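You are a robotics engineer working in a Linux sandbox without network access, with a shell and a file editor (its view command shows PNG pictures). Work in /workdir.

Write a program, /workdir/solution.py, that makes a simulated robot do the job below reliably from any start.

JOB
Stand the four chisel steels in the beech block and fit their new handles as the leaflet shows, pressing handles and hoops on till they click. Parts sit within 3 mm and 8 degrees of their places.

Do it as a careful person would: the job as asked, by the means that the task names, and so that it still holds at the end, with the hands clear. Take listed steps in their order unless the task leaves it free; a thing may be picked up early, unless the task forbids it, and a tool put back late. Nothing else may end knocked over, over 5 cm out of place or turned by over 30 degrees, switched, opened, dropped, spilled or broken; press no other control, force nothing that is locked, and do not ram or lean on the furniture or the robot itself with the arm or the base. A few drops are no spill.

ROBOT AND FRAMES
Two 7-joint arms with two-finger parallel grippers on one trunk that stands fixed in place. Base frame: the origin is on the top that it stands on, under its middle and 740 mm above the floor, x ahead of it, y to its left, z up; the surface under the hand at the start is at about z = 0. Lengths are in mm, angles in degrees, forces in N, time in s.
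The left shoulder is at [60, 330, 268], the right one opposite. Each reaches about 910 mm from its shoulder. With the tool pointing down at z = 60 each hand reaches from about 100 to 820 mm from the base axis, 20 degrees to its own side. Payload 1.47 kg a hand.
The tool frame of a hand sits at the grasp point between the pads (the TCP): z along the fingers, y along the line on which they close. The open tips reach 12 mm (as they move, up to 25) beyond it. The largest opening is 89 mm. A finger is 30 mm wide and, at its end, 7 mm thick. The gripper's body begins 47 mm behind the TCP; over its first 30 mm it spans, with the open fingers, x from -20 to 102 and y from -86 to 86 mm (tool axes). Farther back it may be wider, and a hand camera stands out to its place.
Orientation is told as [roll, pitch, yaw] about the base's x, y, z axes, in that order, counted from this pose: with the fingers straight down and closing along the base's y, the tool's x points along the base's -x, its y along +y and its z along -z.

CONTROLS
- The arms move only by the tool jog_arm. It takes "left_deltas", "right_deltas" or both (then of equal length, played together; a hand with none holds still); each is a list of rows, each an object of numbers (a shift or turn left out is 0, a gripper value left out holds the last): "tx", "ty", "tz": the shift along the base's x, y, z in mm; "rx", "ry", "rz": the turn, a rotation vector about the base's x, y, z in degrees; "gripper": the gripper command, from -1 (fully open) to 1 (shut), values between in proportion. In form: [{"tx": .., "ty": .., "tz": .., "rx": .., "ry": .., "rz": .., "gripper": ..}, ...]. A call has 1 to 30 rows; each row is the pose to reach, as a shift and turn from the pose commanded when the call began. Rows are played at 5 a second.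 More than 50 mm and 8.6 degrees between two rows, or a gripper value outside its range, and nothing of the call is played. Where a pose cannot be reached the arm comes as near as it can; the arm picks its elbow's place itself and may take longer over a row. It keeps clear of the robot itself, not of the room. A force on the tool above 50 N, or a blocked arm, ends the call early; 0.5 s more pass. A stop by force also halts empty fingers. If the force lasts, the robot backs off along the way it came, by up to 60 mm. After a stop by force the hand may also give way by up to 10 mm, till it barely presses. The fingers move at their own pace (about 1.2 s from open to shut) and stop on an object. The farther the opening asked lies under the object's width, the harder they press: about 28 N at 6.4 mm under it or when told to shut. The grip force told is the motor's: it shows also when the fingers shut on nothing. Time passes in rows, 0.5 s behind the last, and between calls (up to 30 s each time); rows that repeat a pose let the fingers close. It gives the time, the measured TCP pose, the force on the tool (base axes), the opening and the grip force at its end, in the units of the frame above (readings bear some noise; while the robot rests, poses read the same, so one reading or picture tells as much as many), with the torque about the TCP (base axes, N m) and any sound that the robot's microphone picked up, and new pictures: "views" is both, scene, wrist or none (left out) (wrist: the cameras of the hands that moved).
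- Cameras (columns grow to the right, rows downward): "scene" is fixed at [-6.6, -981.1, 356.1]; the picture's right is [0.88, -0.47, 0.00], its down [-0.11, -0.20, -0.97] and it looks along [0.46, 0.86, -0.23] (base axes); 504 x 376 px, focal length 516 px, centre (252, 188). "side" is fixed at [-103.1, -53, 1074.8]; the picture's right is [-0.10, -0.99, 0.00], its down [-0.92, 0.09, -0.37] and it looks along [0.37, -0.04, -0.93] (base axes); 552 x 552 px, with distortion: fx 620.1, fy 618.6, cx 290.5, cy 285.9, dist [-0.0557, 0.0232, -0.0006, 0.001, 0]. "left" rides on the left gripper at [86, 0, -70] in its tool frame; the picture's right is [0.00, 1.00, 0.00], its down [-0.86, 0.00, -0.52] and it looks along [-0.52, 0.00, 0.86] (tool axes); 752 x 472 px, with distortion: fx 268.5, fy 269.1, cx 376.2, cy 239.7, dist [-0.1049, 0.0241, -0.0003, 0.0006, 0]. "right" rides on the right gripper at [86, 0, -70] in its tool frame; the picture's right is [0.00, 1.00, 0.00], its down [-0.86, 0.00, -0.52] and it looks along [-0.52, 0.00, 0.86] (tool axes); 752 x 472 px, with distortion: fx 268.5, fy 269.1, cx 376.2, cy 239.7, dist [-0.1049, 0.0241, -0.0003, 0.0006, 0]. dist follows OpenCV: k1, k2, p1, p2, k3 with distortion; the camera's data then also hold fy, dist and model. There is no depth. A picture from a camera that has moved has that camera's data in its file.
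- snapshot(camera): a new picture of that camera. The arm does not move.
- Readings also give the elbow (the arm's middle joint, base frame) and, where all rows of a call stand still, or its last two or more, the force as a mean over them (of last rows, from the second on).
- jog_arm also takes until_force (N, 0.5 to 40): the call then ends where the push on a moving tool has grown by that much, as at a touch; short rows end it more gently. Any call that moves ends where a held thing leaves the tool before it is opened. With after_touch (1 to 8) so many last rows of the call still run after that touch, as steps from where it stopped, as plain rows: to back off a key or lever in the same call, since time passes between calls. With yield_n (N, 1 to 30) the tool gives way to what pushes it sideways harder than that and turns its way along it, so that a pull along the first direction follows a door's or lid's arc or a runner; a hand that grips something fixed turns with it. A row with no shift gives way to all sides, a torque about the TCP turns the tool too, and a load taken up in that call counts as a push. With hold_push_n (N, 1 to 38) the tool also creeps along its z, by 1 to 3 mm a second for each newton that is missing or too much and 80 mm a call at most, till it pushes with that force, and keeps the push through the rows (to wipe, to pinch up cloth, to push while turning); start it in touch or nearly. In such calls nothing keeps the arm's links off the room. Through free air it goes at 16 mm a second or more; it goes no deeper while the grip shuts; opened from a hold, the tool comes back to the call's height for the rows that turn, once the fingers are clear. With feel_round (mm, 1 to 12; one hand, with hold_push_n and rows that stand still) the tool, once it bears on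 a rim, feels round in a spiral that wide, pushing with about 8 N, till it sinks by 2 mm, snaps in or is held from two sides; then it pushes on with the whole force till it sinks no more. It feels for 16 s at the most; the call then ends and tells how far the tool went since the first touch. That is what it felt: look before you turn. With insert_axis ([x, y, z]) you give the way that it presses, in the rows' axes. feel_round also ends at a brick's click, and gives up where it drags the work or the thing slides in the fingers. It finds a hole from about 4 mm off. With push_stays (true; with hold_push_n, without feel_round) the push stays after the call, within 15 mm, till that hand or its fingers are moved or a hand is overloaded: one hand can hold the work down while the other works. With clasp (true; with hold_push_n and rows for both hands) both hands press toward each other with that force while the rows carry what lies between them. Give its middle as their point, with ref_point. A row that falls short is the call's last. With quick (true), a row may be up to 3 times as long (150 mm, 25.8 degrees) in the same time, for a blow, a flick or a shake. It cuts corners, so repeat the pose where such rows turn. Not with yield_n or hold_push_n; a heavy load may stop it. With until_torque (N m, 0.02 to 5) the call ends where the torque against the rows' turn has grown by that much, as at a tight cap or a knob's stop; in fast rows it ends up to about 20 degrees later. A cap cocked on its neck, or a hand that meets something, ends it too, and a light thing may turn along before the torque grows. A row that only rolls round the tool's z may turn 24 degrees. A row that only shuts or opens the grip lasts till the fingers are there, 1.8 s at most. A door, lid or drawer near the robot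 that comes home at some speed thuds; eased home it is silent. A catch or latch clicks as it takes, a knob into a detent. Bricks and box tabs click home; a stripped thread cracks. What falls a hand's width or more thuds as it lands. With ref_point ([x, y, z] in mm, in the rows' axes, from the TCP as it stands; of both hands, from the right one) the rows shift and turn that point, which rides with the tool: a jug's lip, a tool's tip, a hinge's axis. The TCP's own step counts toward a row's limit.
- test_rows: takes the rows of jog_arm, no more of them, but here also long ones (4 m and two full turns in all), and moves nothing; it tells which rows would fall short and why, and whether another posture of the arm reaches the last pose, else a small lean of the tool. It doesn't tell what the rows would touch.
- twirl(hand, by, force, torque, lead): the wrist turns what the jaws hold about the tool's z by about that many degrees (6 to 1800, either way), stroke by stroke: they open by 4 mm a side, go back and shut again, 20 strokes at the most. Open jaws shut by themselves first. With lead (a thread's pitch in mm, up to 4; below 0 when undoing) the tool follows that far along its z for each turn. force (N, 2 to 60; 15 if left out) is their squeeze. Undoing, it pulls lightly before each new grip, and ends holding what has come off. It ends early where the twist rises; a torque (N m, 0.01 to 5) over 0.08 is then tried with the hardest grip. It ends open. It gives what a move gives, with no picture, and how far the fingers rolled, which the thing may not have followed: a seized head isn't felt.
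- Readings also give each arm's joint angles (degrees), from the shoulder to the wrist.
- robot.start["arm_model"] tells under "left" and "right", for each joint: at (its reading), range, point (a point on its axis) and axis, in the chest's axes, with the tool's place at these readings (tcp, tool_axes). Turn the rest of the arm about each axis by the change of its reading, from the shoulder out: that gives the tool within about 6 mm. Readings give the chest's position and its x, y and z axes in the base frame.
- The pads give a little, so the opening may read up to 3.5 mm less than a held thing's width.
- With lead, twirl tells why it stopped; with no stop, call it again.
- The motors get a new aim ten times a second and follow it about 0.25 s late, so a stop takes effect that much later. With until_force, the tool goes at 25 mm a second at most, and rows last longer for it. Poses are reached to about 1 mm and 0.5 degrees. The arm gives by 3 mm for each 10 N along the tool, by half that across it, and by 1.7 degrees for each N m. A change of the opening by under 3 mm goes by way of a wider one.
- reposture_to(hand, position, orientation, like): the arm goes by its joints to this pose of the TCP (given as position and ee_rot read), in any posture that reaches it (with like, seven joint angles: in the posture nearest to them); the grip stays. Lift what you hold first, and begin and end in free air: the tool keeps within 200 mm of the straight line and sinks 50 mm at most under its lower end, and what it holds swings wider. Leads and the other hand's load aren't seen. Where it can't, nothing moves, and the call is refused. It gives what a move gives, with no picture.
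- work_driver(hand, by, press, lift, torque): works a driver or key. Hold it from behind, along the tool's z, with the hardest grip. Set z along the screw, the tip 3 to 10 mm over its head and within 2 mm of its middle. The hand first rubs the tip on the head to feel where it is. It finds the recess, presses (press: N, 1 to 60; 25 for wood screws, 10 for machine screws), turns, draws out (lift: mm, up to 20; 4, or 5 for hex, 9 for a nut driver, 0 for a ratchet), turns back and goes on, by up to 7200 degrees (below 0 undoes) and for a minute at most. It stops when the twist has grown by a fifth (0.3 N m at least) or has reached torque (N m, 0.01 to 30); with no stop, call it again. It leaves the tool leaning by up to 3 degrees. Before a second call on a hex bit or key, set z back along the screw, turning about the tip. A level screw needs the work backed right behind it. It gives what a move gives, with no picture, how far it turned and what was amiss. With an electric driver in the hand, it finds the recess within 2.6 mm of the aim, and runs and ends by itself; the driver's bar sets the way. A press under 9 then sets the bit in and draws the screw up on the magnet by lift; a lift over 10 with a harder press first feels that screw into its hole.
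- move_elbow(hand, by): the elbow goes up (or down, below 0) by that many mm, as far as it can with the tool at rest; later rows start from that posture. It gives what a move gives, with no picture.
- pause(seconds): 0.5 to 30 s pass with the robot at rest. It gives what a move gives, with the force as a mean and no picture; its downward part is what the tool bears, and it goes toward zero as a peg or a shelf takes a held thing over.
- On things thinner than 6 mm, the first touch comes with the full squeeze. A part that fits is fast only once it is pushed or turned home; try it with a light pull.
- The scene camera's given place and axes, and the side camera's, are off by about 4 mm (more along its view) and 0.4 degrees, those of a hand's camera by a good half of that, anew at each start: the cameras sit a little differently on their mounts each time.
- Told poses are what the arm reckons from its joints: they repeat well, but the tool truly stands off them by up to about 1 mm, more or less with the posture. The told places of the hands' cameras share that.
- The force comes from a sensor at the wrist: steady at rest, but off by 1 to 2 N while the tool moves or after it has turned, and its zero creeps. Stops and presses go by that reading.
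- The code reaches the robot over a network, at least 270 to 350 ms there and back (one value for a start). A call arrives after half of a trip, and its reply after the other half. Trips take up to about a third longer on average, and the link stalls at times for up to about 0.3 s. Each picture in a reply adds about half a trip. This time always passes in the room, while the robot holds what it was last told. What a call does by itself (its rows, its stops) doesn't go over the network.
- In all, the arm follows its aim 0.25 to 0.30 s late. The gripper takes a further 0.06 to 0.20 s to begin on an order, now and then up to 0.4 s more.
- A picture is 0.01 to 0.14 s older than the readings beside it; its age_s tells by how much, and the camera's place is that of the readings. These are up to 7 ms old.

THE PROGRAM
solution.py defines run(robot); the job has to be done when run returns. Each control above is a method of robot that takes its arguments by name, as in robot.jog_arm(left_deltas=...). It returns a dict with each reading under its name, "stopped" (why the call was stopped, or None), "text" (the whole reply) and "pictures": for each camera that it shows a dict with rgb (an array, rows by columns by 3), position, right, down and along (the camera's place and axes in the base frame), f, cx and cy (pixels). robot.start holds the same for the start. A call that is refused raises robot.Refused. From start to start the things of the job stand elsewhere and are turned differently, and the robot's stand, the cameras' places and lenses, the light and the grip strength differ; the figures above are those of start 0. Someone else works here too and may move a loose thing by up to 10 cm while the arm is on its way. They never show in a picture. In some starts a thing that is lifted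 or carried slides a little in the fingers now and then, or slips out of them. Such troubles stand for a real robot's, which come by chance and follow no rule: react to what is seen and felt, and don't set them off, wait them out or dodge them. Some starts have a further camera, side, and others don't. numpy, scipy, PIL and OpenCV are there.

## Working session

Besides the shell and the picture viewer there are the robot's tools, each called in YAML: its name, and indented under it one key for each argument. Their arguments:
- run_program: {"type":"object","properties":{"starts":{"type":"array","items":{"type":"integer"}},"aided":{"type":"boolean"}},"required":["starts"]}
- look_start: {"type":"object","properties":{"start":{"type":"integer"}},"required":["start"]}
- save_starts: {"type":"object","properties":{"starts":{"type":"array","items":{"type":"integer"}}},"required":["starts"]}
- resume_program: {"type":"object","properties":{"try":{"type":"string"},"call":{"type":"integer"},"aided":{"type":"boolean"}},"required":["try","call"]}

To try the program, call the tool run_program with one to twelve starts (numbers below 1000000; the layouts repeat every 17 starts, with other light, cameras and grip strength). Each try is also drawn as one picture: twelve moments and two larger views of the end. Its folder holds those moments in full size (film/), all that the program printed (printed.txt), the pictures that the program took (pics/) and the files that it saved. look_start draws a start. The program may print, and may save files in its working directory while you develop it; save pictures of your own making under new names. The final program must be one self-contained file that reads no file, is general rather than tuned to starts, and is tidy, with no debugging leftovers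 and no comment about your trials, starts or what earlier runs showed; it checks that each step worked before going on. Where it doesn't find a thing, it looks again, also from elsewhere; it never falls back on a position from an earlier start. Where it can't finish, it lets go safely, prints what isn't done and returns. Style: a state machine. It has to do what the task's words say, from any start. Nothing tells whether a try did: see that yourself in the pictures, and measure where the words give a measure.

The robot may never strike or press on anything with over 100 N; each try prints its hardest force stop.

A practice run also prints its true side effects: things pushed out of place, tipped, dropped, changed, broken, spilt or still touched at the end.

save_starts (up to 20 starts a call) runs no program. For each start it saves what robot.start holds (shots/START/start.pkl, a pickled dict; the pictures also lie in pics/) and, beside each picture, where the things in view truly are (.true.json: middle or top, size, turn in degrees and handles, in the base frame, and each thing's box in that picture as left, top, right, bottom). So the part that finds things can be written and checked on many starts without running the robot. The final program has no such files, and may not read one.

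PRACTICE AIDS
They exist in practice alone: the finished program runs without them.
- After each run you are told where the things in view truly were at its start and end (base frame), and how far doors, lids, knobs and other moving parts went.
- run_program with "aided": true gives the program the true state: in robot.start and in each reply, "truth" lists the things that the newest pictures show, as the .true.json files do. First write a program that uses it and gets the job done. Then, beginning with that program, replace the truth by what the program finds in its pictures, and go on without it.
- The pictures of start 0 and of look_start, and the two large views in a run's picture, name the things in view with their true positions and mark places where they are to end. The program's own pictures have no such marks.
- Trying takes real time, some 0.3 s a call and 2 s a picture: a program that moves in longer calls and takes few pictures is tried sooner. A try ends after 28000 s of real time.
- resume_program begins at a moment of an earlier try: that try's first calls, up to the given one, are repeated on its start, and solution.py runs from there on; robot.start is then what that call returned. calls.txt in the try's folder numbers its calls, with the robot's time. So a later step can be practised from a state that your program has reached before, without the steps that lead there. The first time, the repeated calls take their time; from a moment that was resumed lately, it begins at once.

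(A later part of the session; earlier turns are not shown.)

View /tmp/m.png

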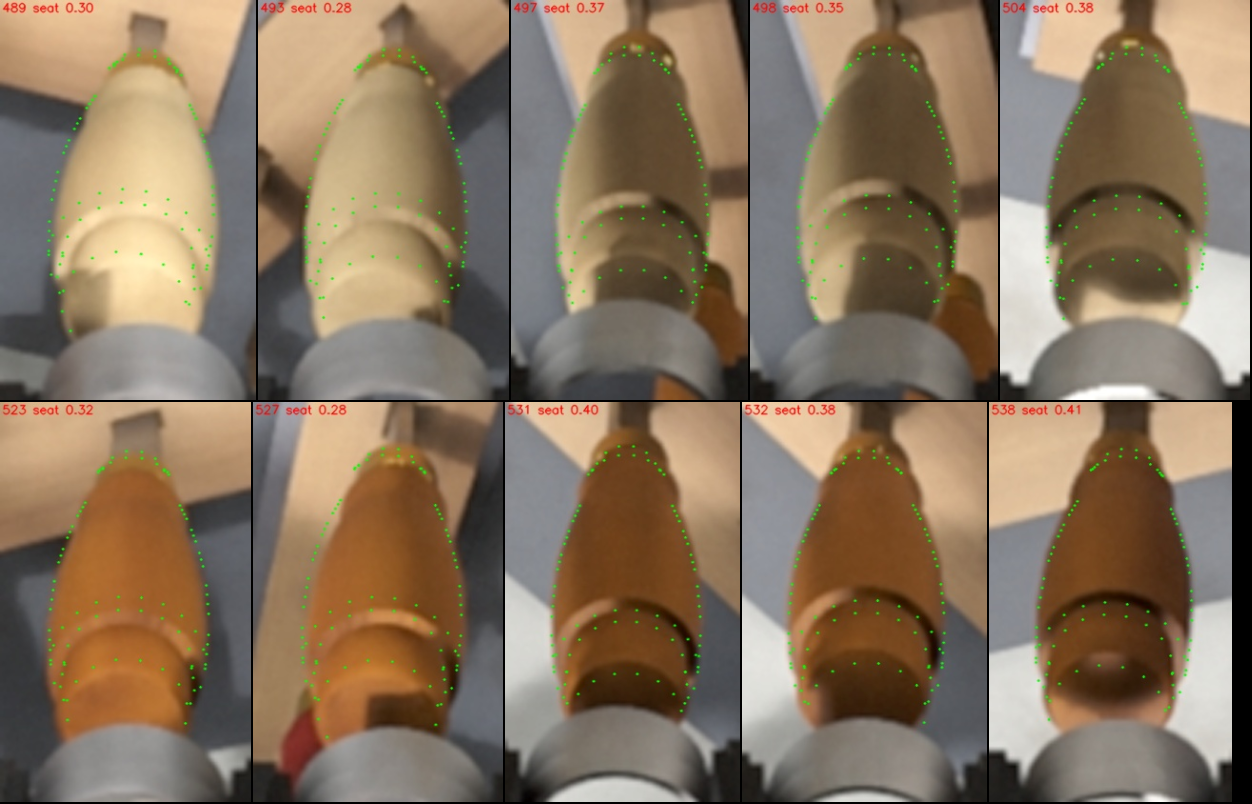

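```bash
cd /workdir; ls; wc -l src/*.py; ls runs | tail -8; cat dev/build.sh; cat solution.py
```

```text
__pycache__
dev
main.py
pics
runs
shots
solution.py
src
start0
   103 src/a_head.py
   134 src/b_shapes.py
   162 src/c_dims.py
   245 src/d_view.py
   156 src/e_arm.py
   447 src/f_bench.py
   148 src/g_mover.py
   279 src/h_plan.py
   398 src/i_job.py
  2072 total
016_start16
016_start19
016_start3
016_start5
016_start6
017_start0
018_start3
018_start5
#!/bin/bash
cd /workdir; cat src/[a-z]_*.py > main.py
import sys; sys.path.insert(0,'/workdir'); sys.path.insert(0,'/workdir/dev')
import main, hooks
def run(robot):
    S,log,done=hooks.install(main)
    try: main.run(robot)
    except S['Abort']: print('ABORTED')
    finally: done()
```

```bash
cd /workdir; cat src/a_head.py src/b_shapes.py src/c_dims.py
```

```text
"""Stand four chisel steels in the beech block and fit their ferrules, handles and hoops.

Things are found by matching edge models to the pictures of the two wrist cameras.
Grasps and paths are planned over a height map of the bench, and a state machine
(class Job) moves one part at a time.  Lengths are in mm, angles in degrees.
"""
import collections
import contextlib
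import functools
import itertools

import cv2
import numpy as np
from scipy.spatial.transform import Rotation

# ---------------------------------------------------------------- poses

UP = np.array([0.0, 0.0, 1.0])
POINTING_DOWN = np.diag([-1.0, 1.0, -1.0, 1.0])


def shift(x=0.0, y=0.0, z=0.0):
    """Translations as 4x4 poses; the arguments may be arrays."""
    offset = np.stack(np.broadcast_arrays(x, y, z), -1)
    poses = np.tile(np.eye(4), offset.shape[:-1] + (1, 1))
    poses[..., :3, 3] = offset
    return poses


def turn(x=0.0, y=0.0, z=0.0):
    """Turns by a rotation vector as 4x4 poses; the arguments may be arrays."""
    vector = np.stack(np.broadcast_arrays(x, y, z), -1)
    poses = np.tile(np.eye(4), vector.shape[:-1] + (1, 1))
    matrices = Rotation.from_rotvec(vector.reshape(-1, 3), degrees=True).as_matrix()
    poses[..., :3, :3] = matrices.reshape(vector.shape[:-1] + (3, 3))
    return poses


def raised(poses, height):
    return shift(z=height) @ poses


def rotation_vector(poses):
    matrices = poses[..., :3, :3]
    vectors = Rotation.from_matrix(matrices.reshape(-1, 3, 3)).as_rotvec(degrees=True)
    return vectors.reshape(matrices.shape[:-1])


def inverse(poses):
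    return np.linalg.inv(poses)


def rotated(poses, vectors):
    return vectors @ np.swapaxes(poses[..., :3, :3], -1, -2)


def placed(poses, points):
    return rotated(poses, points) + poses[..., None, :3, 3]


def origin(poses):
    return poses[..., :3, 3]


def length(vectors):
    return np.sqrt(np.einsum("...i,...i", vectors, vectors))


def heading(vectors):
    return np.degrees(np.arctan2(vectors[..., 1], vectors[..., 0]))


def lean(poses):
    """Angle between a pose's z axis and the vertical."""
    return np.degrees(np.arccos(np.clip(poses[..., 2, 2], -1, 1)))


def aligned(pose, target):
    """A pose brought onto a target's place and axis by the least turn."""
    axis = np.cross(pose[:3, 2], target[:3, 2])
    swing = turn(*np.degrees(np.arcsin(length(axis))) * axis / max(length(axis), 1e-9))
    return shift(*origin(target)) @ swing @ shift(*-origin(pose)) @ pose


def wrapped(angle):
    return (angle + 180) % 360 - 180


def grid(*axes):
    """All combinations of the given values, one a row."""
    return np.array(list(itertools.product(*axes)), float)


def spaced(low, high, step):
    return np.linspace(low, high, int(np.ceil(abs(high - low) / step)) + 1)


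def box_points(xs, ys, zs, step):
    """Points on the faces of a box."""
    points = grid(*(spaced(*span, step) for span in (xs, ys, zs)))
    on_face = (points == points.min(0)) | (points == points.max(0))
    return points[on_face.any(1)]


# ---------------------------------------------------------------- shapes

class Turned:
    """Edges of a body of revolution about z: its rims and its outline.

    profile: (radius, height) corners, running up the outside and down the inside.
    rims: {index of a corner: how plainly its rim shows}.
    """

    def __init__(self, profile, rims, step):
        self.profile = np.array(profile, float)
        rows = []
        for index, weight in rims.items():
            radius, height = self.profile[index]
            count = 2 * max(4, round(np.pi * radius / step))
            rows += [(radius, height, 0, 2 * np.pi * (k + 0.5) / count, 0,
                      weight * 2 * np.pi * radius / count) for k in range(count)]
        for (r0, h0), (r1, h1) in zip(self.profile, self.profile[1:]):
            if h1 - h0 > 1.5:
                count = max(1, round((h1 - h0) / step))
                rows += [(r0 + (r1 - r0) * t, h0 + (h1 - h0) * t, (r1 - r0) / (h1 - h0), 0, side,
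                          (h1 - h0) / count)
                         for t in (np.arange(count) + 0.5) / count for side in (-1, 1)]
        self.radius, self.height, self.slope, self.angle, self.side, self.weight = np.array(rows).T
        self.shows = self._visibility()

    def _locate(self, off_axis, above):
        cosine = (self.radius + self.slope * above) / np.maximum(off_axis, 1e-6)
        angle = np.where(self.side == 0, self.angle, self.side * np.arccos(np.clip(cosine, -1, 1)))
        return angle, (self.side == 0) | (np.abs(cosine) < 0.95)

    def _visibility(self):
        """Whether the body hides each sample, for lines of sight 0, 3, .. 180 degrees off z."""
        size = self.profile.max() + 15
        solid = np.zeros((int(10 * size) + 40,) * 2, np.uint8)
        cv2.fillPoly(solid, [np.round(10 * self.profile + 20).astype(np.int32)], 1)
        solid[:, :20] = solid[:, 20:21]
        solid = cv2.erode(solid, np.ones((5, 5), np.uint8))
        reach = np.geomspace(0.5, size, 90)[:, None]
        table = []
        for polar in np.radians(np.arange(0, 181, 3)):
            angle, _ = self._locate(1e4 * np.sin(polar), 1e4 * np.cos(polar))
            radius = np.hypot(self.radius * np.cos(angle) + reach * np.sin(polar),
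                              self.radius * np.sin(angle))
            cells = 10 * np.array([self.height + reach * np.cos(polar), radius]) + 20
            table.append(~solid[tuple(np.clip(cells, 0, len(solid) - 1).astype(int))].any(0))
        return np.array(table)

    def edges(self, eyes):
        off_axis, above = length(eyes[:, :2])[:, None], eyes[:, 2:] - self.height
        angle, exists = self._locate(off_axis, above)
        polar = np.degrees(np.arctan2(np.abs(off_axis - self.radius * np.cos(angle)), above))
        shows = exists & self.shows[np.round(polar / 3).astype(int), np.arange(len(self.radius))]
        angle = angle + np.radians(heading(eyes))[:, None]
        cos, sin, one = np.cos(angle), np.sin(angle), np.ones_like(angle)
        points = np.stack([self.radius * cos, self.radius * sin, self.height * one], -1)
        along = np.where(self.side[:, None] == 0, np.stack([-sin, cos, 0 * one], -1),
                         np.stack([self.slope * cos, self.slope * sin, one], -1))
        return points, along * (self.weight * shows)[..., None]

    def surface(self):
        rings = []
        for low, high in zip(self.profile, np.roll(self.profile, -1, 0)):
            for t in spaced(0, 1, 2 / max(length(high - low), 2))[:-1]:
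                radius, height = low + t * (high - low)
                angle = np.linspace(0, 2 * np.pi, 4 * int(radius) + 4, endpoint=False)
                rings.append(np.c_[radius * np.cos(angle), radius * np.sin(angle), 0 * angle + height])
        return np.vstack(rings)


class Faceted:
    """Edges of a convex solid given by two matching polygons, its lower and its upper face.

    creases: how plainly an edge between two visible faces shows.
    """

    def __init__(self, lower, upper, step, creases=1.0):
        self.lower, self.upper = np.array(lower, float), np.array(upper, float)
        self.creases = creases
        centre = (self.lower + self.upper).mean(0) / 2

        def outward(a, b, c):
            normal = np.cross(b - a, c - a)
            return normal * np.sign(normal @ (a - centre))

        count = len(self.lower)
        sides = [outward(self.lower[k], self.lower[(k + 1) % count], self.upper[k]) for k in range(count)]
        lines = [(self.lower[k], self.upper[k], sides[k - 1], sides[k]) for k in range(count)]
        for face in (self.lower, self.upper):
            lines += [(face[k], face[(k + 1) % count], outward(*face[:3]), sides[k]) for k in range(count)]
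        rows = []
        for a, b, first, second in lines:
            count = round(length(b - a) / step)
            rows += [(a + (b - a) * (k + 0.5) / count, (b - a) / count, first, second) for k in range(count)]
        self.points, self.along, self.first, self.second = np.swapaxes(rows, 0, 1)

    def edges(self, eyes):
        sight = eyes[:, None] - self.points
        facing = sum(((sight * normal).sum(-1) > 0).astype(int) for normal in (self.first, self.second))
        weight = np.array([0.0, 1.0, self.creases])[facing]
        return np.broadcast_to(self.points, sight.shape), self.along * weight[..., None]

    def surface(self):
        points = []
        for face in (self.lower, self.upper):
            middle = face.mean(0)
            for a, b in zip(face, np.roll(face, -1, 0)):
                rim = a + np.outer(spaced(0, 1, 1.4 / length(b - a)), b - a)
                steps = spaced(0, 1, 1.4 / length(np.cross(middle - a, b - a)) * length(b - a))
                points.append((rim + steps[:, None, None] * (middle - rim)).reshape(-1, 3))
        return np.vstack(points)


def box(xs, ys, zs, step):
    corners = [(xs[0], ys[0]), (xs[1], ys[0]), (xs[1], ys[1]), (xs[0], ys[1])]
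    return Faceted(*([(x, y, z) for x, y in corners] for z in zs), step)


class Shape:
    """A rigid thing made of pieces, each lifted along z by some amount."""

    def __init__(self, *pieces):
        self.pieces = [piece if isinstance(piece, tuple) else (piece, 0.0) for piece in pieces]

    def edges(self, eyes):
        """Edge points and their weighted directions, seen from eyes given in the shape's frame."""
        parts = [piece.edges(eyes - lift * UP) for piece, lift in self.pieces]
        points = [part[0] + lift * UP for part, (_, lift) in zip(parts, self.pieces)]
        return np.concatenate(points, 1), np.concatenate([part[1] for part in parts], 1)

    def surface(self):
        return np.vstack([piece.surface() + lift * UP for piece, lift in self.pieces])


BOARD_TOP, BLOCK_TOP, SLOT_FOOT, RACK_TOP, RACK_FOOT = 12.0, 70.0, 28.0, 54.0, 16.0
BLADE_WIDTHS = (10, 16, 22, 30)
SLOT_Y = (117, 39, -39, -117)
RACK_SLOTS = ((135, 235), (55, 315), (135, 315), (55, 235))


def slot(y, width):
    return box((-3, 3), (y - width / 2 - 0.6, y + width / 2 + 0.6), (BLOCK_TOP - 1.1, BLOCK_TOP - 1), 3)


BLOCK = Shape(box((-32, 32), (-148, 148), (18, BLOCK_TOP), 8), box((-47.5, 47.5), (-157.5, 157.5), (12, 18), 12),
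              *map(slot, SLOT_Y, BLADE_WIDTHS))
BOARD = Shape(box((-120, 180), (-390, 390), (0, BOARD_TOP), 14),
              box((41, 69), (205, 345), (BOARD_TOP, RACK_TOP), 8),
              box((121, 149), (205, 345), (BOARD_TOP, RACK_TOP), 8))

HANDLE_BODY = Turned([(0, 0), (9.4, 0), (9.4, 14.4), (11.9, 14.4), (13.9, 23.5), (12.7, 32), (14.4, 46),
                      (15.3, 57), (15.8, 68), (15.3, 85), (13.6, 100), (11.2, 100), (11.2, 112),
                      (9.8, 114.5), (0, 114.5)], {1: 1, 3: 0.5, 10: 1, 11: 1, 13: 1}, 4)
HOOP_BODY = Turned([(12.8, 0), (13.8, 0), (13.8, 10), (12.7, 12.6), (11.5, 12.6), (11.5, 1.5)],
                   {1: 1, 3: 0.7, 4: 1, 5: 0.5}, 3.5)
FERRULE_BODY = Turned([(3.9, 0), (11.5, 0), (11.5, 16), (10, 16), (10, 1.5), (3.9, 1.5)],
                      {1: 1, 2: 1, 3: 1, 4: 0.4, 5: 1}, 3)
SHANK = Turned([(0, 104), (4.5, 104), (9.4, 108.7), (9.4, 112), (3.3, 112), (3.3, 141.5), (1.3, 144),
                (0, 144)], {2: 0.7, 3: 1, 5: 0.5}, 3)


def blade(width):
    outline = [(-width / 2, 0), (width / 2, 0), (width / 2, 91), (4.5, 104), (-4.5, 104), (-width / 2, 91)]
    return Faceted([(-2.5, y, z or 11) for y, z in outline], [(2.5, y, z) for y, z in outline], 4, creases=0.3)


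def circle(radius, height):
    return placed(turn(z=np.arange(0, 360, 15)), np.array([[radius, 0, height]]))[:, 0]


def bevel_mark(width):
    across, off = grid(spaced(2 - width / 2, width / 2 - 2, 2), (2.5, 4)).T
    return [(np.c_[-2.5 + 0 * off, across, 11 + off], np.c_[-2.5 + off * 5 / 11, across, 11 - off], (-1, 0, 0))]


FERRULE_MARKS = [(circle(10.7, 16), circle(8.5, 16), (0, 0, 1)), (circle(5.4, 0), circle(2.4, 0), (0, 0, -1))]


class Kind:
    """A sort of part: its shape, how it rests, where it is held and where it belongs.

    lying: its lean when it lies on a level surface.
    warmth: the range in which the log of its red over its blue lies.
    holds: (from height, to height, width, whether round) of the stretches that the pads may bear on.
    seat: the height of its foot over the steel's foot when it is fitted.
    entry: how far above its seat it first meets what it goes on or in.
    marks: what tells which way round it is, if its outline doesn't: points on either side of an edge,
        and the way that the face with that edge looks.
    """

    def __init__(self, name, shape, lying, warmth, holds, seat, entry, size=None, clicks=False, marks=()):
        self.name, self.shape, self.lying, self.warmth = name, shape, lying, warmth
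        self.holds, self.seat, self.entry, self.size, self.clicks = holds, seat, entry, size, clicks
        self.marks, self.is_steel = marks, size is not None
        self.points = shape.surface()
        self.height = self.points[:, 2].max()
        self.radius = length(self.points[:, :2]).max()
        self.is_ring = self.height < 20
        if self.is_ring:
            self.level, self.leaning = self.attitudes([0, 40, lying]), self.attitudes([20, 65])
        else:
            self.level = self.attitudes([lying - 7, lying, lying + 7] + [0] * (not self.is_steel))
            self.leaning = self.attitudes(lying + np.outer((-1, 1), np.arange(14, 64, 8)).ravel())

    def has_warmth(self, warmth):
        return (self.warmth[0] < warmth) & (warmth < self.warmth[1])

    def attitudes(self, tilts):
        """Poses with the middle over the origin and the lowest point at height 0, and points along their undersides."""
        poses, undersides = [], []
        for tilt in tilts:
            pose = turn(y=tilt) @ shift(z=-self.height / 2)
            pose = raised(pose, -placed(pose, self.points)[:, 2].min())
            points = placed(pose, self.points) * (1, 0, 1)
            stations = np.linspace(points[:, 0].min(), points[:, 0].max(), 12)[:, None]
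            lowest = (points[:, 2] + 3 * np.abs(points[:, 0] - stations)).argmin(1)
            spins = turn(z=np.arange(0, 360, 30 if self.is_ring else 7.5) if tilt else [0])
            poses.append(spins @ pose)
            undersides.append(placed(spins, points[lowest]))
        return np.concatenate(poses), np.concatenate(undersides)


STEELS = [Kind(f"{width} mm steel", Shape(blade(width), SHANK), 86, (-9, 0.3),
               [(115, 141, 6.6, True), (55, 90, width, False)], 0, BLOCK_TOP - SLOT_FOOT, size,
               marks=bevel_mark(width))
          for size, width in enumerate(BLADE_WIDTHS)]
FERRULE = Kind("ferrule", Shape(FERRULE_BODY), 90, (0.2, 9), [(0, 16, 23, True)], 112, 32, marks=FERRULE_MARKS)
HANDLE = Kind("handle", Shape(HANDLE_BODY), 88, (0.03, 9), [(60, 80, 31.6, True)], 114, 30, clicks=True)
HOOP = Kind("hoop", Shape(HOOP_BODY), 90, (-9, 0.2), [(0, 10, 27.6, True)], 214, 14.5, clicks=True)


def build(size):
    """The kinds of part that make up one chisel, in the leaflet's order."""
    return [STEELS[size], FERRULE, HANDLE, HOOP]


class Part:
    """One loose or fitted part, with its pose as last seen and how well it was seen."""

    def __init__(self, kind, pose, score=0.0):
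        self.kind, self.pose, self.score = kind, pose, score
        self.size = kind.size
        self.colour = np.zeros(3)
        self.fitted, self.failures, self.conviction = False, 0, 0.0

    @property
    def middle(self):
        return placed(self.pose, self.kind.height / 2 * UP[None])[0]

    @property
    def points(self):
        return placed(self.pose, self.kind.points)

    @property
    def upright(self):
        return lean(self.pose) < 8

    def meets(self, other):
        """Whether the two would take up the same room."""
        if length(self.middle - other.middle) > (self.kind.height + other.kind.height) / 2 + 15:
            return False
        local = placed(inverse(other.pose), self.points[::5])
        inside = (length(local[:, :2]) < other.kind.radius - 2) & (local[:, 2] > 0) & (local[:, 2] < other.kind.height)
        return inside.mean() > 0.12 or length(self.middle - other.middle) < 12

    def turned_over(self):
        """The pose that is most easily mistaken for this one."""
        half = self.kind.height / 2
        return self.pose @ (turn(z=180) if self.kind.is_steel else shift(z=half) @ turn(y=180) @ shift(z=-half))

    def telling_faces(self):
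        """The ways in which those faces look that tell which way round it is, and that can be seen from above."""
        axis = self.pose[:3, 0 if self.kind.is_steel else 2]
        return [normal for normal in (axis, -axis) if normal[2] > -0.3]

    def merit(self, views, hidden):
        """How well some pictures bear out that it is this way round."""
        total = 0.0 if self.kind.marks else self.score
        for view, (here, there, normal) in itertools.product(views, self.kind.marks):
            pairs = placed(self.pose, np.array([here, there]))
            sight = view.eye - pairs[0].mean(0)
            facing = rotated(self.pose, np.array(normal)) @ sight / length(sight)
            shown = view.sees(pairs[0]) & ~hidden(pairs[0], view.eye)
            if facing > 0.3 and shown.mean() > 0.5:
                levels = LOG_LEVELS[sample(view.rgb, view.project(pairs[:, shown]))]
                contrast = np.median(np.abs(levels[0] - levels[1]).mean(1))
                total += facing * (140 / length(sight)) ** 2 * (min(contrast, 0.4) - 0.07)
        return total

    def read_colour(self, views, hidden):
        """Note its median log colour in the pictures that show it."""
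        points = self.points[::7]
        levels = [LOG_LEVELS[sample(view.rgb, view.project(points))][view.sees(points) & ~hidden(points, view.eye)]
                  for view in views]
        self.colour = np.median(np.vstack(levels + [np.zeros(3)]), axis=0)
```

```bash
cd /workdir; cat src/d_view.py
```

```text
# ---------------------------------------------------------------- pictures

LOG_LEVELS = np.log(np.arange(256) + 25).astype(np.float32)
PLAIN_EDGE = 0.05
EDGE_BIAS = 0.7  # by how many pixels a whole outline may seem too wide or too narrow


def fingertip(width):
    """How far the fingertips reach beyond the TCP at this opening."""
    return np.sqrt(55 ** 2 - (width / 2 - 9) ** 2) - 29.5


def finger_boxes(width):
    """Boxes (x, y, z spans) round the pad, the knuckle and the link of the finger on the +y side."""
    half, tip = width / 2, fingertip(width)
    return [((-15, 15), (half, half + 8), (tip - 14, tip)),
            ((-15, 15), (half, half + 12), (tip - 42, tip - 14)),
            ((-16, 16), (half, half + 20), (tip - 52, tip - 42)),
            ((-18, 18), (half, half + 33), (tip - 70, tip - 52)),
            ((-19, 19), (half, max(half + 42, 56)), (-77, min(tip - 62, -42)))]


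def sample(image, spots):
    """Bilinear lookup at any array of pixel positions."""
    flat = np.ascontiguousarray(spots, np.float32).reshape(-1, 2)
    padded = np.zeros((len(flat) // 256 + 1, 256, 2), np.float32)
    padded.reshape(-1, 2)[:len(flat)] = flat
    values = cv2.remap(image, padded, None, cv2.INTER_LINEAR)
    return values.reshape((-1,) + image.shape[2:])[:len(flat)].reshape(spots.shape[:-1] + image.shape[2:])


def doubled(normals):
    """Directions as unit vectors at twice their angle, so that opposite ones agree."""
    across, down = normals[..., 0], normals[..., 1]
    return np.stack([across ** 2 - down ** 2, 2 * across * down], -1)


def balanced(normals, weights):
    """Weights that keep an outline's commonest direction from outvoting the others."""
    directions, total = doubled(normals), weights.sum(-1, keepdims=True) + 1e-9
    common = (weights[..., None] * directions).sum(-2) / total
    weights = weights * (1 - 0.9 * (directions * common[..., None, :]).sum(-1))
    return weights * total / (weights.sum(-1, keepdims=True) + 1e-9)


class View:
    """A wrist picture, with the camera's pose and a mask of what the gripper leaves free."""

    def __init__(self, picture, arm):
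        self.rgb, self.arm, self.tool = np.asarray(picture["rgb"], np.uint8), arm, arm.tool
        left, _, right = np.linalg.svd(np.array([picture[key] for key in ("right", "down", "along")]).T)
        self.told = shift(*picture["position"])
        self.told[:3, :3] = left @ right
        self.focal = np.array([picture["f"], picture.get("fy", picture["f"])])
        self.centre = np.array([picture["cx"], picture["cy"]])
        self.distortion = np.array(picture.get("dist", np.zeros(5)))
        self.width = arm.width
        self.mask_gripper()
        self.unexplained = np.ones(self.free.shape, np.uint8)

    @property
    def camera(self):
        return self.told @ self.arm.mount

    @property
    def eye(self):
        return origin(self.camera)

    def project(self, points):
        camera = self.camera
        x, y, depth = camera[:3, :3].T @ points.reshape(-1, 3).T - (origin(camera) @ camera[:3, :3])[:, None]
        depth = np.maximum(depth, np.sqrt(x * x + y * y) / 2.3 + 1e-6)
        x, y = x / depth, y / depth
        k1, k2, p1, p2, k3 = self.distortion
        r2 = x * x + y * y
        scale = 1 + r2 * (k1 + r2 * (k2 + r2 * k3))
        bent = (x * scale + 2 * p1 * x * y + p2 * (r2 + 2 * x * x),
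                y * scale + 2 * p2 * x * y + p1 * (r2 + 2 * y * y))
        pixels = np.array(bent) * self.focal[:, None] + self.centre[:, None]
        return pixels.T.reshape(points.shape[:-1] + (2,))

    def scale(self, pose):
        """Pixels to the millimetre at a pose."""
        return self.focal[0] / max(length(origin(pose) - self.eye), 80)

    def sees(self, points):
        return sample(self.free, self.project(points)) > 200

    def mask_gripper(self):
        self.free = np.zeros(self.rgb.shape[:2], np.uint8)
        self.free[3:-3, 3:-3] = 255
        boxes = finger_boxes(self.width) + [((-38, 40), (0, 55), (-62, -50))]
        for spans, side in itertools.product(boxes, (1, -1)):
            self.mask(placed(self.tool, grid(*spans) * (1, side, 1)))

    def mask(self, points):
        """Leave out what lies behind a convex thing."""
        outline = cv2.convexHull(np.round(self.project(points)).astype(np.int32))
        cv2.fillConvexPoly(self.free, outline, 0)
        cv2.polylines(self.free, [outline], True, 0, 4)

    def edge_field(self, blur):
        """Edge direction (as a doubled angle) times edge strength (0 to 1), spread by some pixels."""
        image = cv2.GaussianBlur(LOG_LEVELS[self.rgb], (0, 0), 0.8)
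        du = cv2.Scharr(image, cv2.CV_32F, 1, 0, scale=1 / 32)
        dv = cv2.Scharr(image, cv2.CV_32F, 0, 1, scale=1 / 32)
        tensor = np.dstack([(du * du - dv * dv).mean(2), 2 * (du * dv).mean(2)])
        tensor /= (du * du + dv * dv).mean(2)[..., None] + (0.5 * PLAIN_EDGE) ** 2
        return cv2.GaussianBlur(tensor * ((self.free > 0) & (self.unexplained > 0))[..., None], (0, 0), blur)

    def explain(self, shape, pose, hidden):
        """Keep the edges of a known thing from counting toward any other."""
        points, pixels, normals, weights = (item[0] for item in self.outline(shape, pose[None]))
        half = normals[:, ::-1] * (1, -1) * weights[:, None] / 2
        strokes = np.stack([pixels - half, pixels + half], 1)[(weights > 0) & ~hidden(points, self.eye)]
        cv2.polylines(self.unexplained, list(np.round(strokes).astype(np.int32)), False, 0, 3)

    def outline(self, shape, poses):
        """Edge points of a shape at several poses: places, pixels, pixel normals, pixel lengths."""
        points, along = shape.edges(placed(inverse(poses), self.eye[None])[:, 0])
        shown = length(along).any(0)
        points, along = placed(poses, points[:, shown]), rotated(poses, along[:, shown])
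        pixels = self.project(points)
        along = (self.project(points + 0.1 * along) - pixels) * 10
        weights = length(along)
        normals = along[..., ::-1] * (1, -1) / np.maximum(weights, 1e-9)[..., None]
        return points, pixels, normals, weights * (sample(self.free, pixels) > 200)

    def find_edges(self, pixels, normals, reach):
        """Mean offset along each normal to the edges within reach, and how plain they are."""
        offsets = np.arange(-reach - 2, reach + 2.1, 0.5)
        across = np.array([-1.5, 0, 1.5])[:, None, None, None] * (normals[:, None, ::-1] * (1, -1))
        spots = pixels[:, None] + offsets[:, None] * normals[:, None] + across
        levels = sample(self.rgb, spots).astype(np.float32)
        mean = levels.mean(0)
        slope = (mean[:, 3:] + mean[:, 2:-1] - mean[:, 1:-2] - mean[:, :-3]) / 2
        skew = (levels[2] - levels[0])[:, 1:-2] / 6 + (levels[2] - levels[0])[:, 2:-1] / 6
        strength = length(slope)
        contrast = strength / length(mean[:, 1:-2] + 25)
        plain = contrast ** 2 / (contrast ** 2 + (0.6 * PLAIN_EDGE) ** 2)
        plain *= (strength ** 2 / (strength ** 2 + length(skew) ** 2 + 1e-6)) ** 4
        before, here, after = strength[:, :-2], strength[:, 1:-1], strength[:, 2:]
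        peak = (here >= before) & (here > after)
        offsets = offsets[2:-3] + 0.25 + 0.25 * (before - after) / np.minimum(before + after - 2 * here, -1e-6)
        offsets, plain = np.where(peak, offsets, 0), peak * plain[:, 1:-1]
        merit = plain * np.exp(-2 * (offsets / reach) ** 2) + 1e-9
        share = merit / merit.sum(1, keepdims=True)
        return (share * offsets).sum(1), (share * plain).sum(1)

    def measure(self, shape, pose, reach, hidden=None):
        """Compare a shape with the picture.

        Gives the edge points, how their offsets answer to a shift, the offsets, how far these
        can be trusted, how plain the edges are, and the pixel length that each point stands for.
        """
        points, pixels, normals, weights = (item[0] for item in self.outline(shape, pose[None]))
        keep = weights > 0.2
        if hidden and keep.any():
            keep[keep] = ~hidden(points[keep], self.eye)
        if not keep.any():
            return [np.zeros((0, 3))] * 2 + [np.zeros(0)] * 4
        points, pixels, normals, weights = points[keep], pixels[keep], normals[keep], weights[keep]
        moved = self.project(points[:, None] + 0.1 * np.eye(3)) - pixels[:, None]
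        answer = 10 * (moved * normals[:, None]).sum(-1)
        offsets, plain = self.find_edges(pixels, normals, reach)
        unexplained = sample(self.unexplained, pixels + offsets[:, None] * normals)
        plain, weights = plain * unexplained, balanced(normals, weights) * (0.4 + 0.6 * unexplained)
        trust = plain * np.minimum(weights / 4, 2) / (1 + (offsets / (0.4 * reach)) ** 2) ** 2
        return points, answer, offsets, trust, plain, weights


def motion_rows(frame, points, answer):
    """How edge offsets answer to a shift (mm) and a turn (degrees) given in a frame."""
    axes = frame[:3, :3]
    return np.c_[answer @ axes, np.radians(np.cross(points - origin(frame), answer)) @ axes]


def nudged(frame, motion):
    return frame @ shift(*motion[:3]) @ turn(*motion[3:]) @ inverse(frame)


def refine(shape, pose, views, frame, spread, hidden=None, reach=6.0):
    """Fit a shape to the pictures' edges; gives its pose and a score from 0 to 1.

    spread: how far it may shift along and turn about the axes of frame (standard deviations).
    reach: how far from its outline edges are looked for at first.
    """
    motion, stiffness, fitted = np.zeros(7), np.diag(np.r_[spread, EDGE_BIAS] ** -2.0), pose
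    for reach in np.geomspace(reach, 1, 12):
        found = [view.measure(shape, fitted, max(2, round(reach * view.scale(frame))), hidden) for view in views]
        points, answer, offsets, trust, plain, weights = (np.concatenate(item) for item in zip(*found))
        outward = np.sign(((points - points.sum(0) / max(len(points), 1)) * answer).sum(1))
        rows = np.c_[motion_rows(frame @ shift(*motion[:3]), points, answer), outward]
        weighted = rows.T * trust
        motion += np.linalg.solve(weighted @ rows + stiffness, weighted @ offsets - stiffness @ motion)
        fitted, motion[6] = nudged(frame, motion[:6]) @ pose, 0
    return fitted, (weights * plain * np.exp(-(offsets / 1.3) ** 2)).sum() / (weights.sum() + 30)


def best_fit(shape, starts, views, frame, spread, hidden=None, reach=6.0):
    """The best of the fits that begin at several poses."""
    return max((refine(shape, start, views, frame, spread, hidden, reach) for start in starts), key=lambda fit: fit[1])


def match(view, field, shape, poses, offsets):
    """How well a shape fits a picture's edge field at some poses, each moved by level offsets."""
    points, pixels, normals, weights = view.outline(shape, poses)
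    slopes = [view.project(points + step) - pixels for step in np.eye(3)[:2]]
    terms = np.stack([pixels] + slopes, 1).reshape(len(poses), 3, -1).astype(np.float32)
    wanted = doubled(normals) * balanced(normals, weights)[..., None]
    wanted = np.float32(wanted / (weights.sum(1)[:, None, None] + 20)).reshape(len(poses), -1, 1)
    if not terms.size:
        return np.zeros((len(poses), len(offsets)))
    moves = np.float32(np.c_[np.ones(len(offsets)), offsets])
    return np.array([cv2.remap(field, (moves @ term).reshape(len(offsets), -1, 2), None, cv2.INTER_NEAREST)
                     .reshape(len(offsets), -1) @ direction for term, direction in zip(terms, wanted)])[..., 0]


def calibrate(views, shapes, poses, hidden, reach):
    """Fit level things and the cameras' seats to many pictures at once; gives the things' poses."""
    arms = list(dict.fromkeys(view.arm for view in views))
    spread = np.r_[np.tile([30, 30, 0.3, 0.03, 0.03, 5], len(shapes)), np.tile([3, 3, 3, 0.4, 0.4, 0.4], len(arms))]
    motion = np.concatenate([np.zeros(6 * len(shapes))]
                            + [np.r_[origin(arm.mount), rotation_vector(arm.mount)] for arm in arms])
    stiffness, fitted = np.diag(spread ** -2.0), list(poses)
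    for reach in np.repeat(np.arange(reach, 1, -1), 2):
        normal, pull = stiffness.copy(), -stiffness @ motion
        for view, (index, shape) in itertools.product(views, enumerate(shapes)):
            points, answer, offsets, trust, _, _ = view.measure(shape, fitted[index], reach, hidden)
            rows = np.zeros((len(points), len(shapes) + len(arms), 6))
            rows[:, index] = motion_rows(fitted[index], points, answer)
            rows[:, len(shapes) + arms.index(view.arm)] = -motion_rows(view.camera, points, answer)
            rows = rows.reshape(len(points), len(spread))
            weighted = rows.T * trust
            normal += weighted @ rows
            pull += weighted @ offsets
        motion += np.linalg.solve(normal, pull)
        changes = [shift(*step[:3]) @ turn(*step[3:]) for step in motion.reshape(-1, 6)]
        fitted = [pose @ change for pose, change in zip(poses, changes)]
        for arm, change in zip(arms, changes[len(shapes):]):
            arm.mount = change
    for view in views:
        view.mask_gripper()
    return fitted
```

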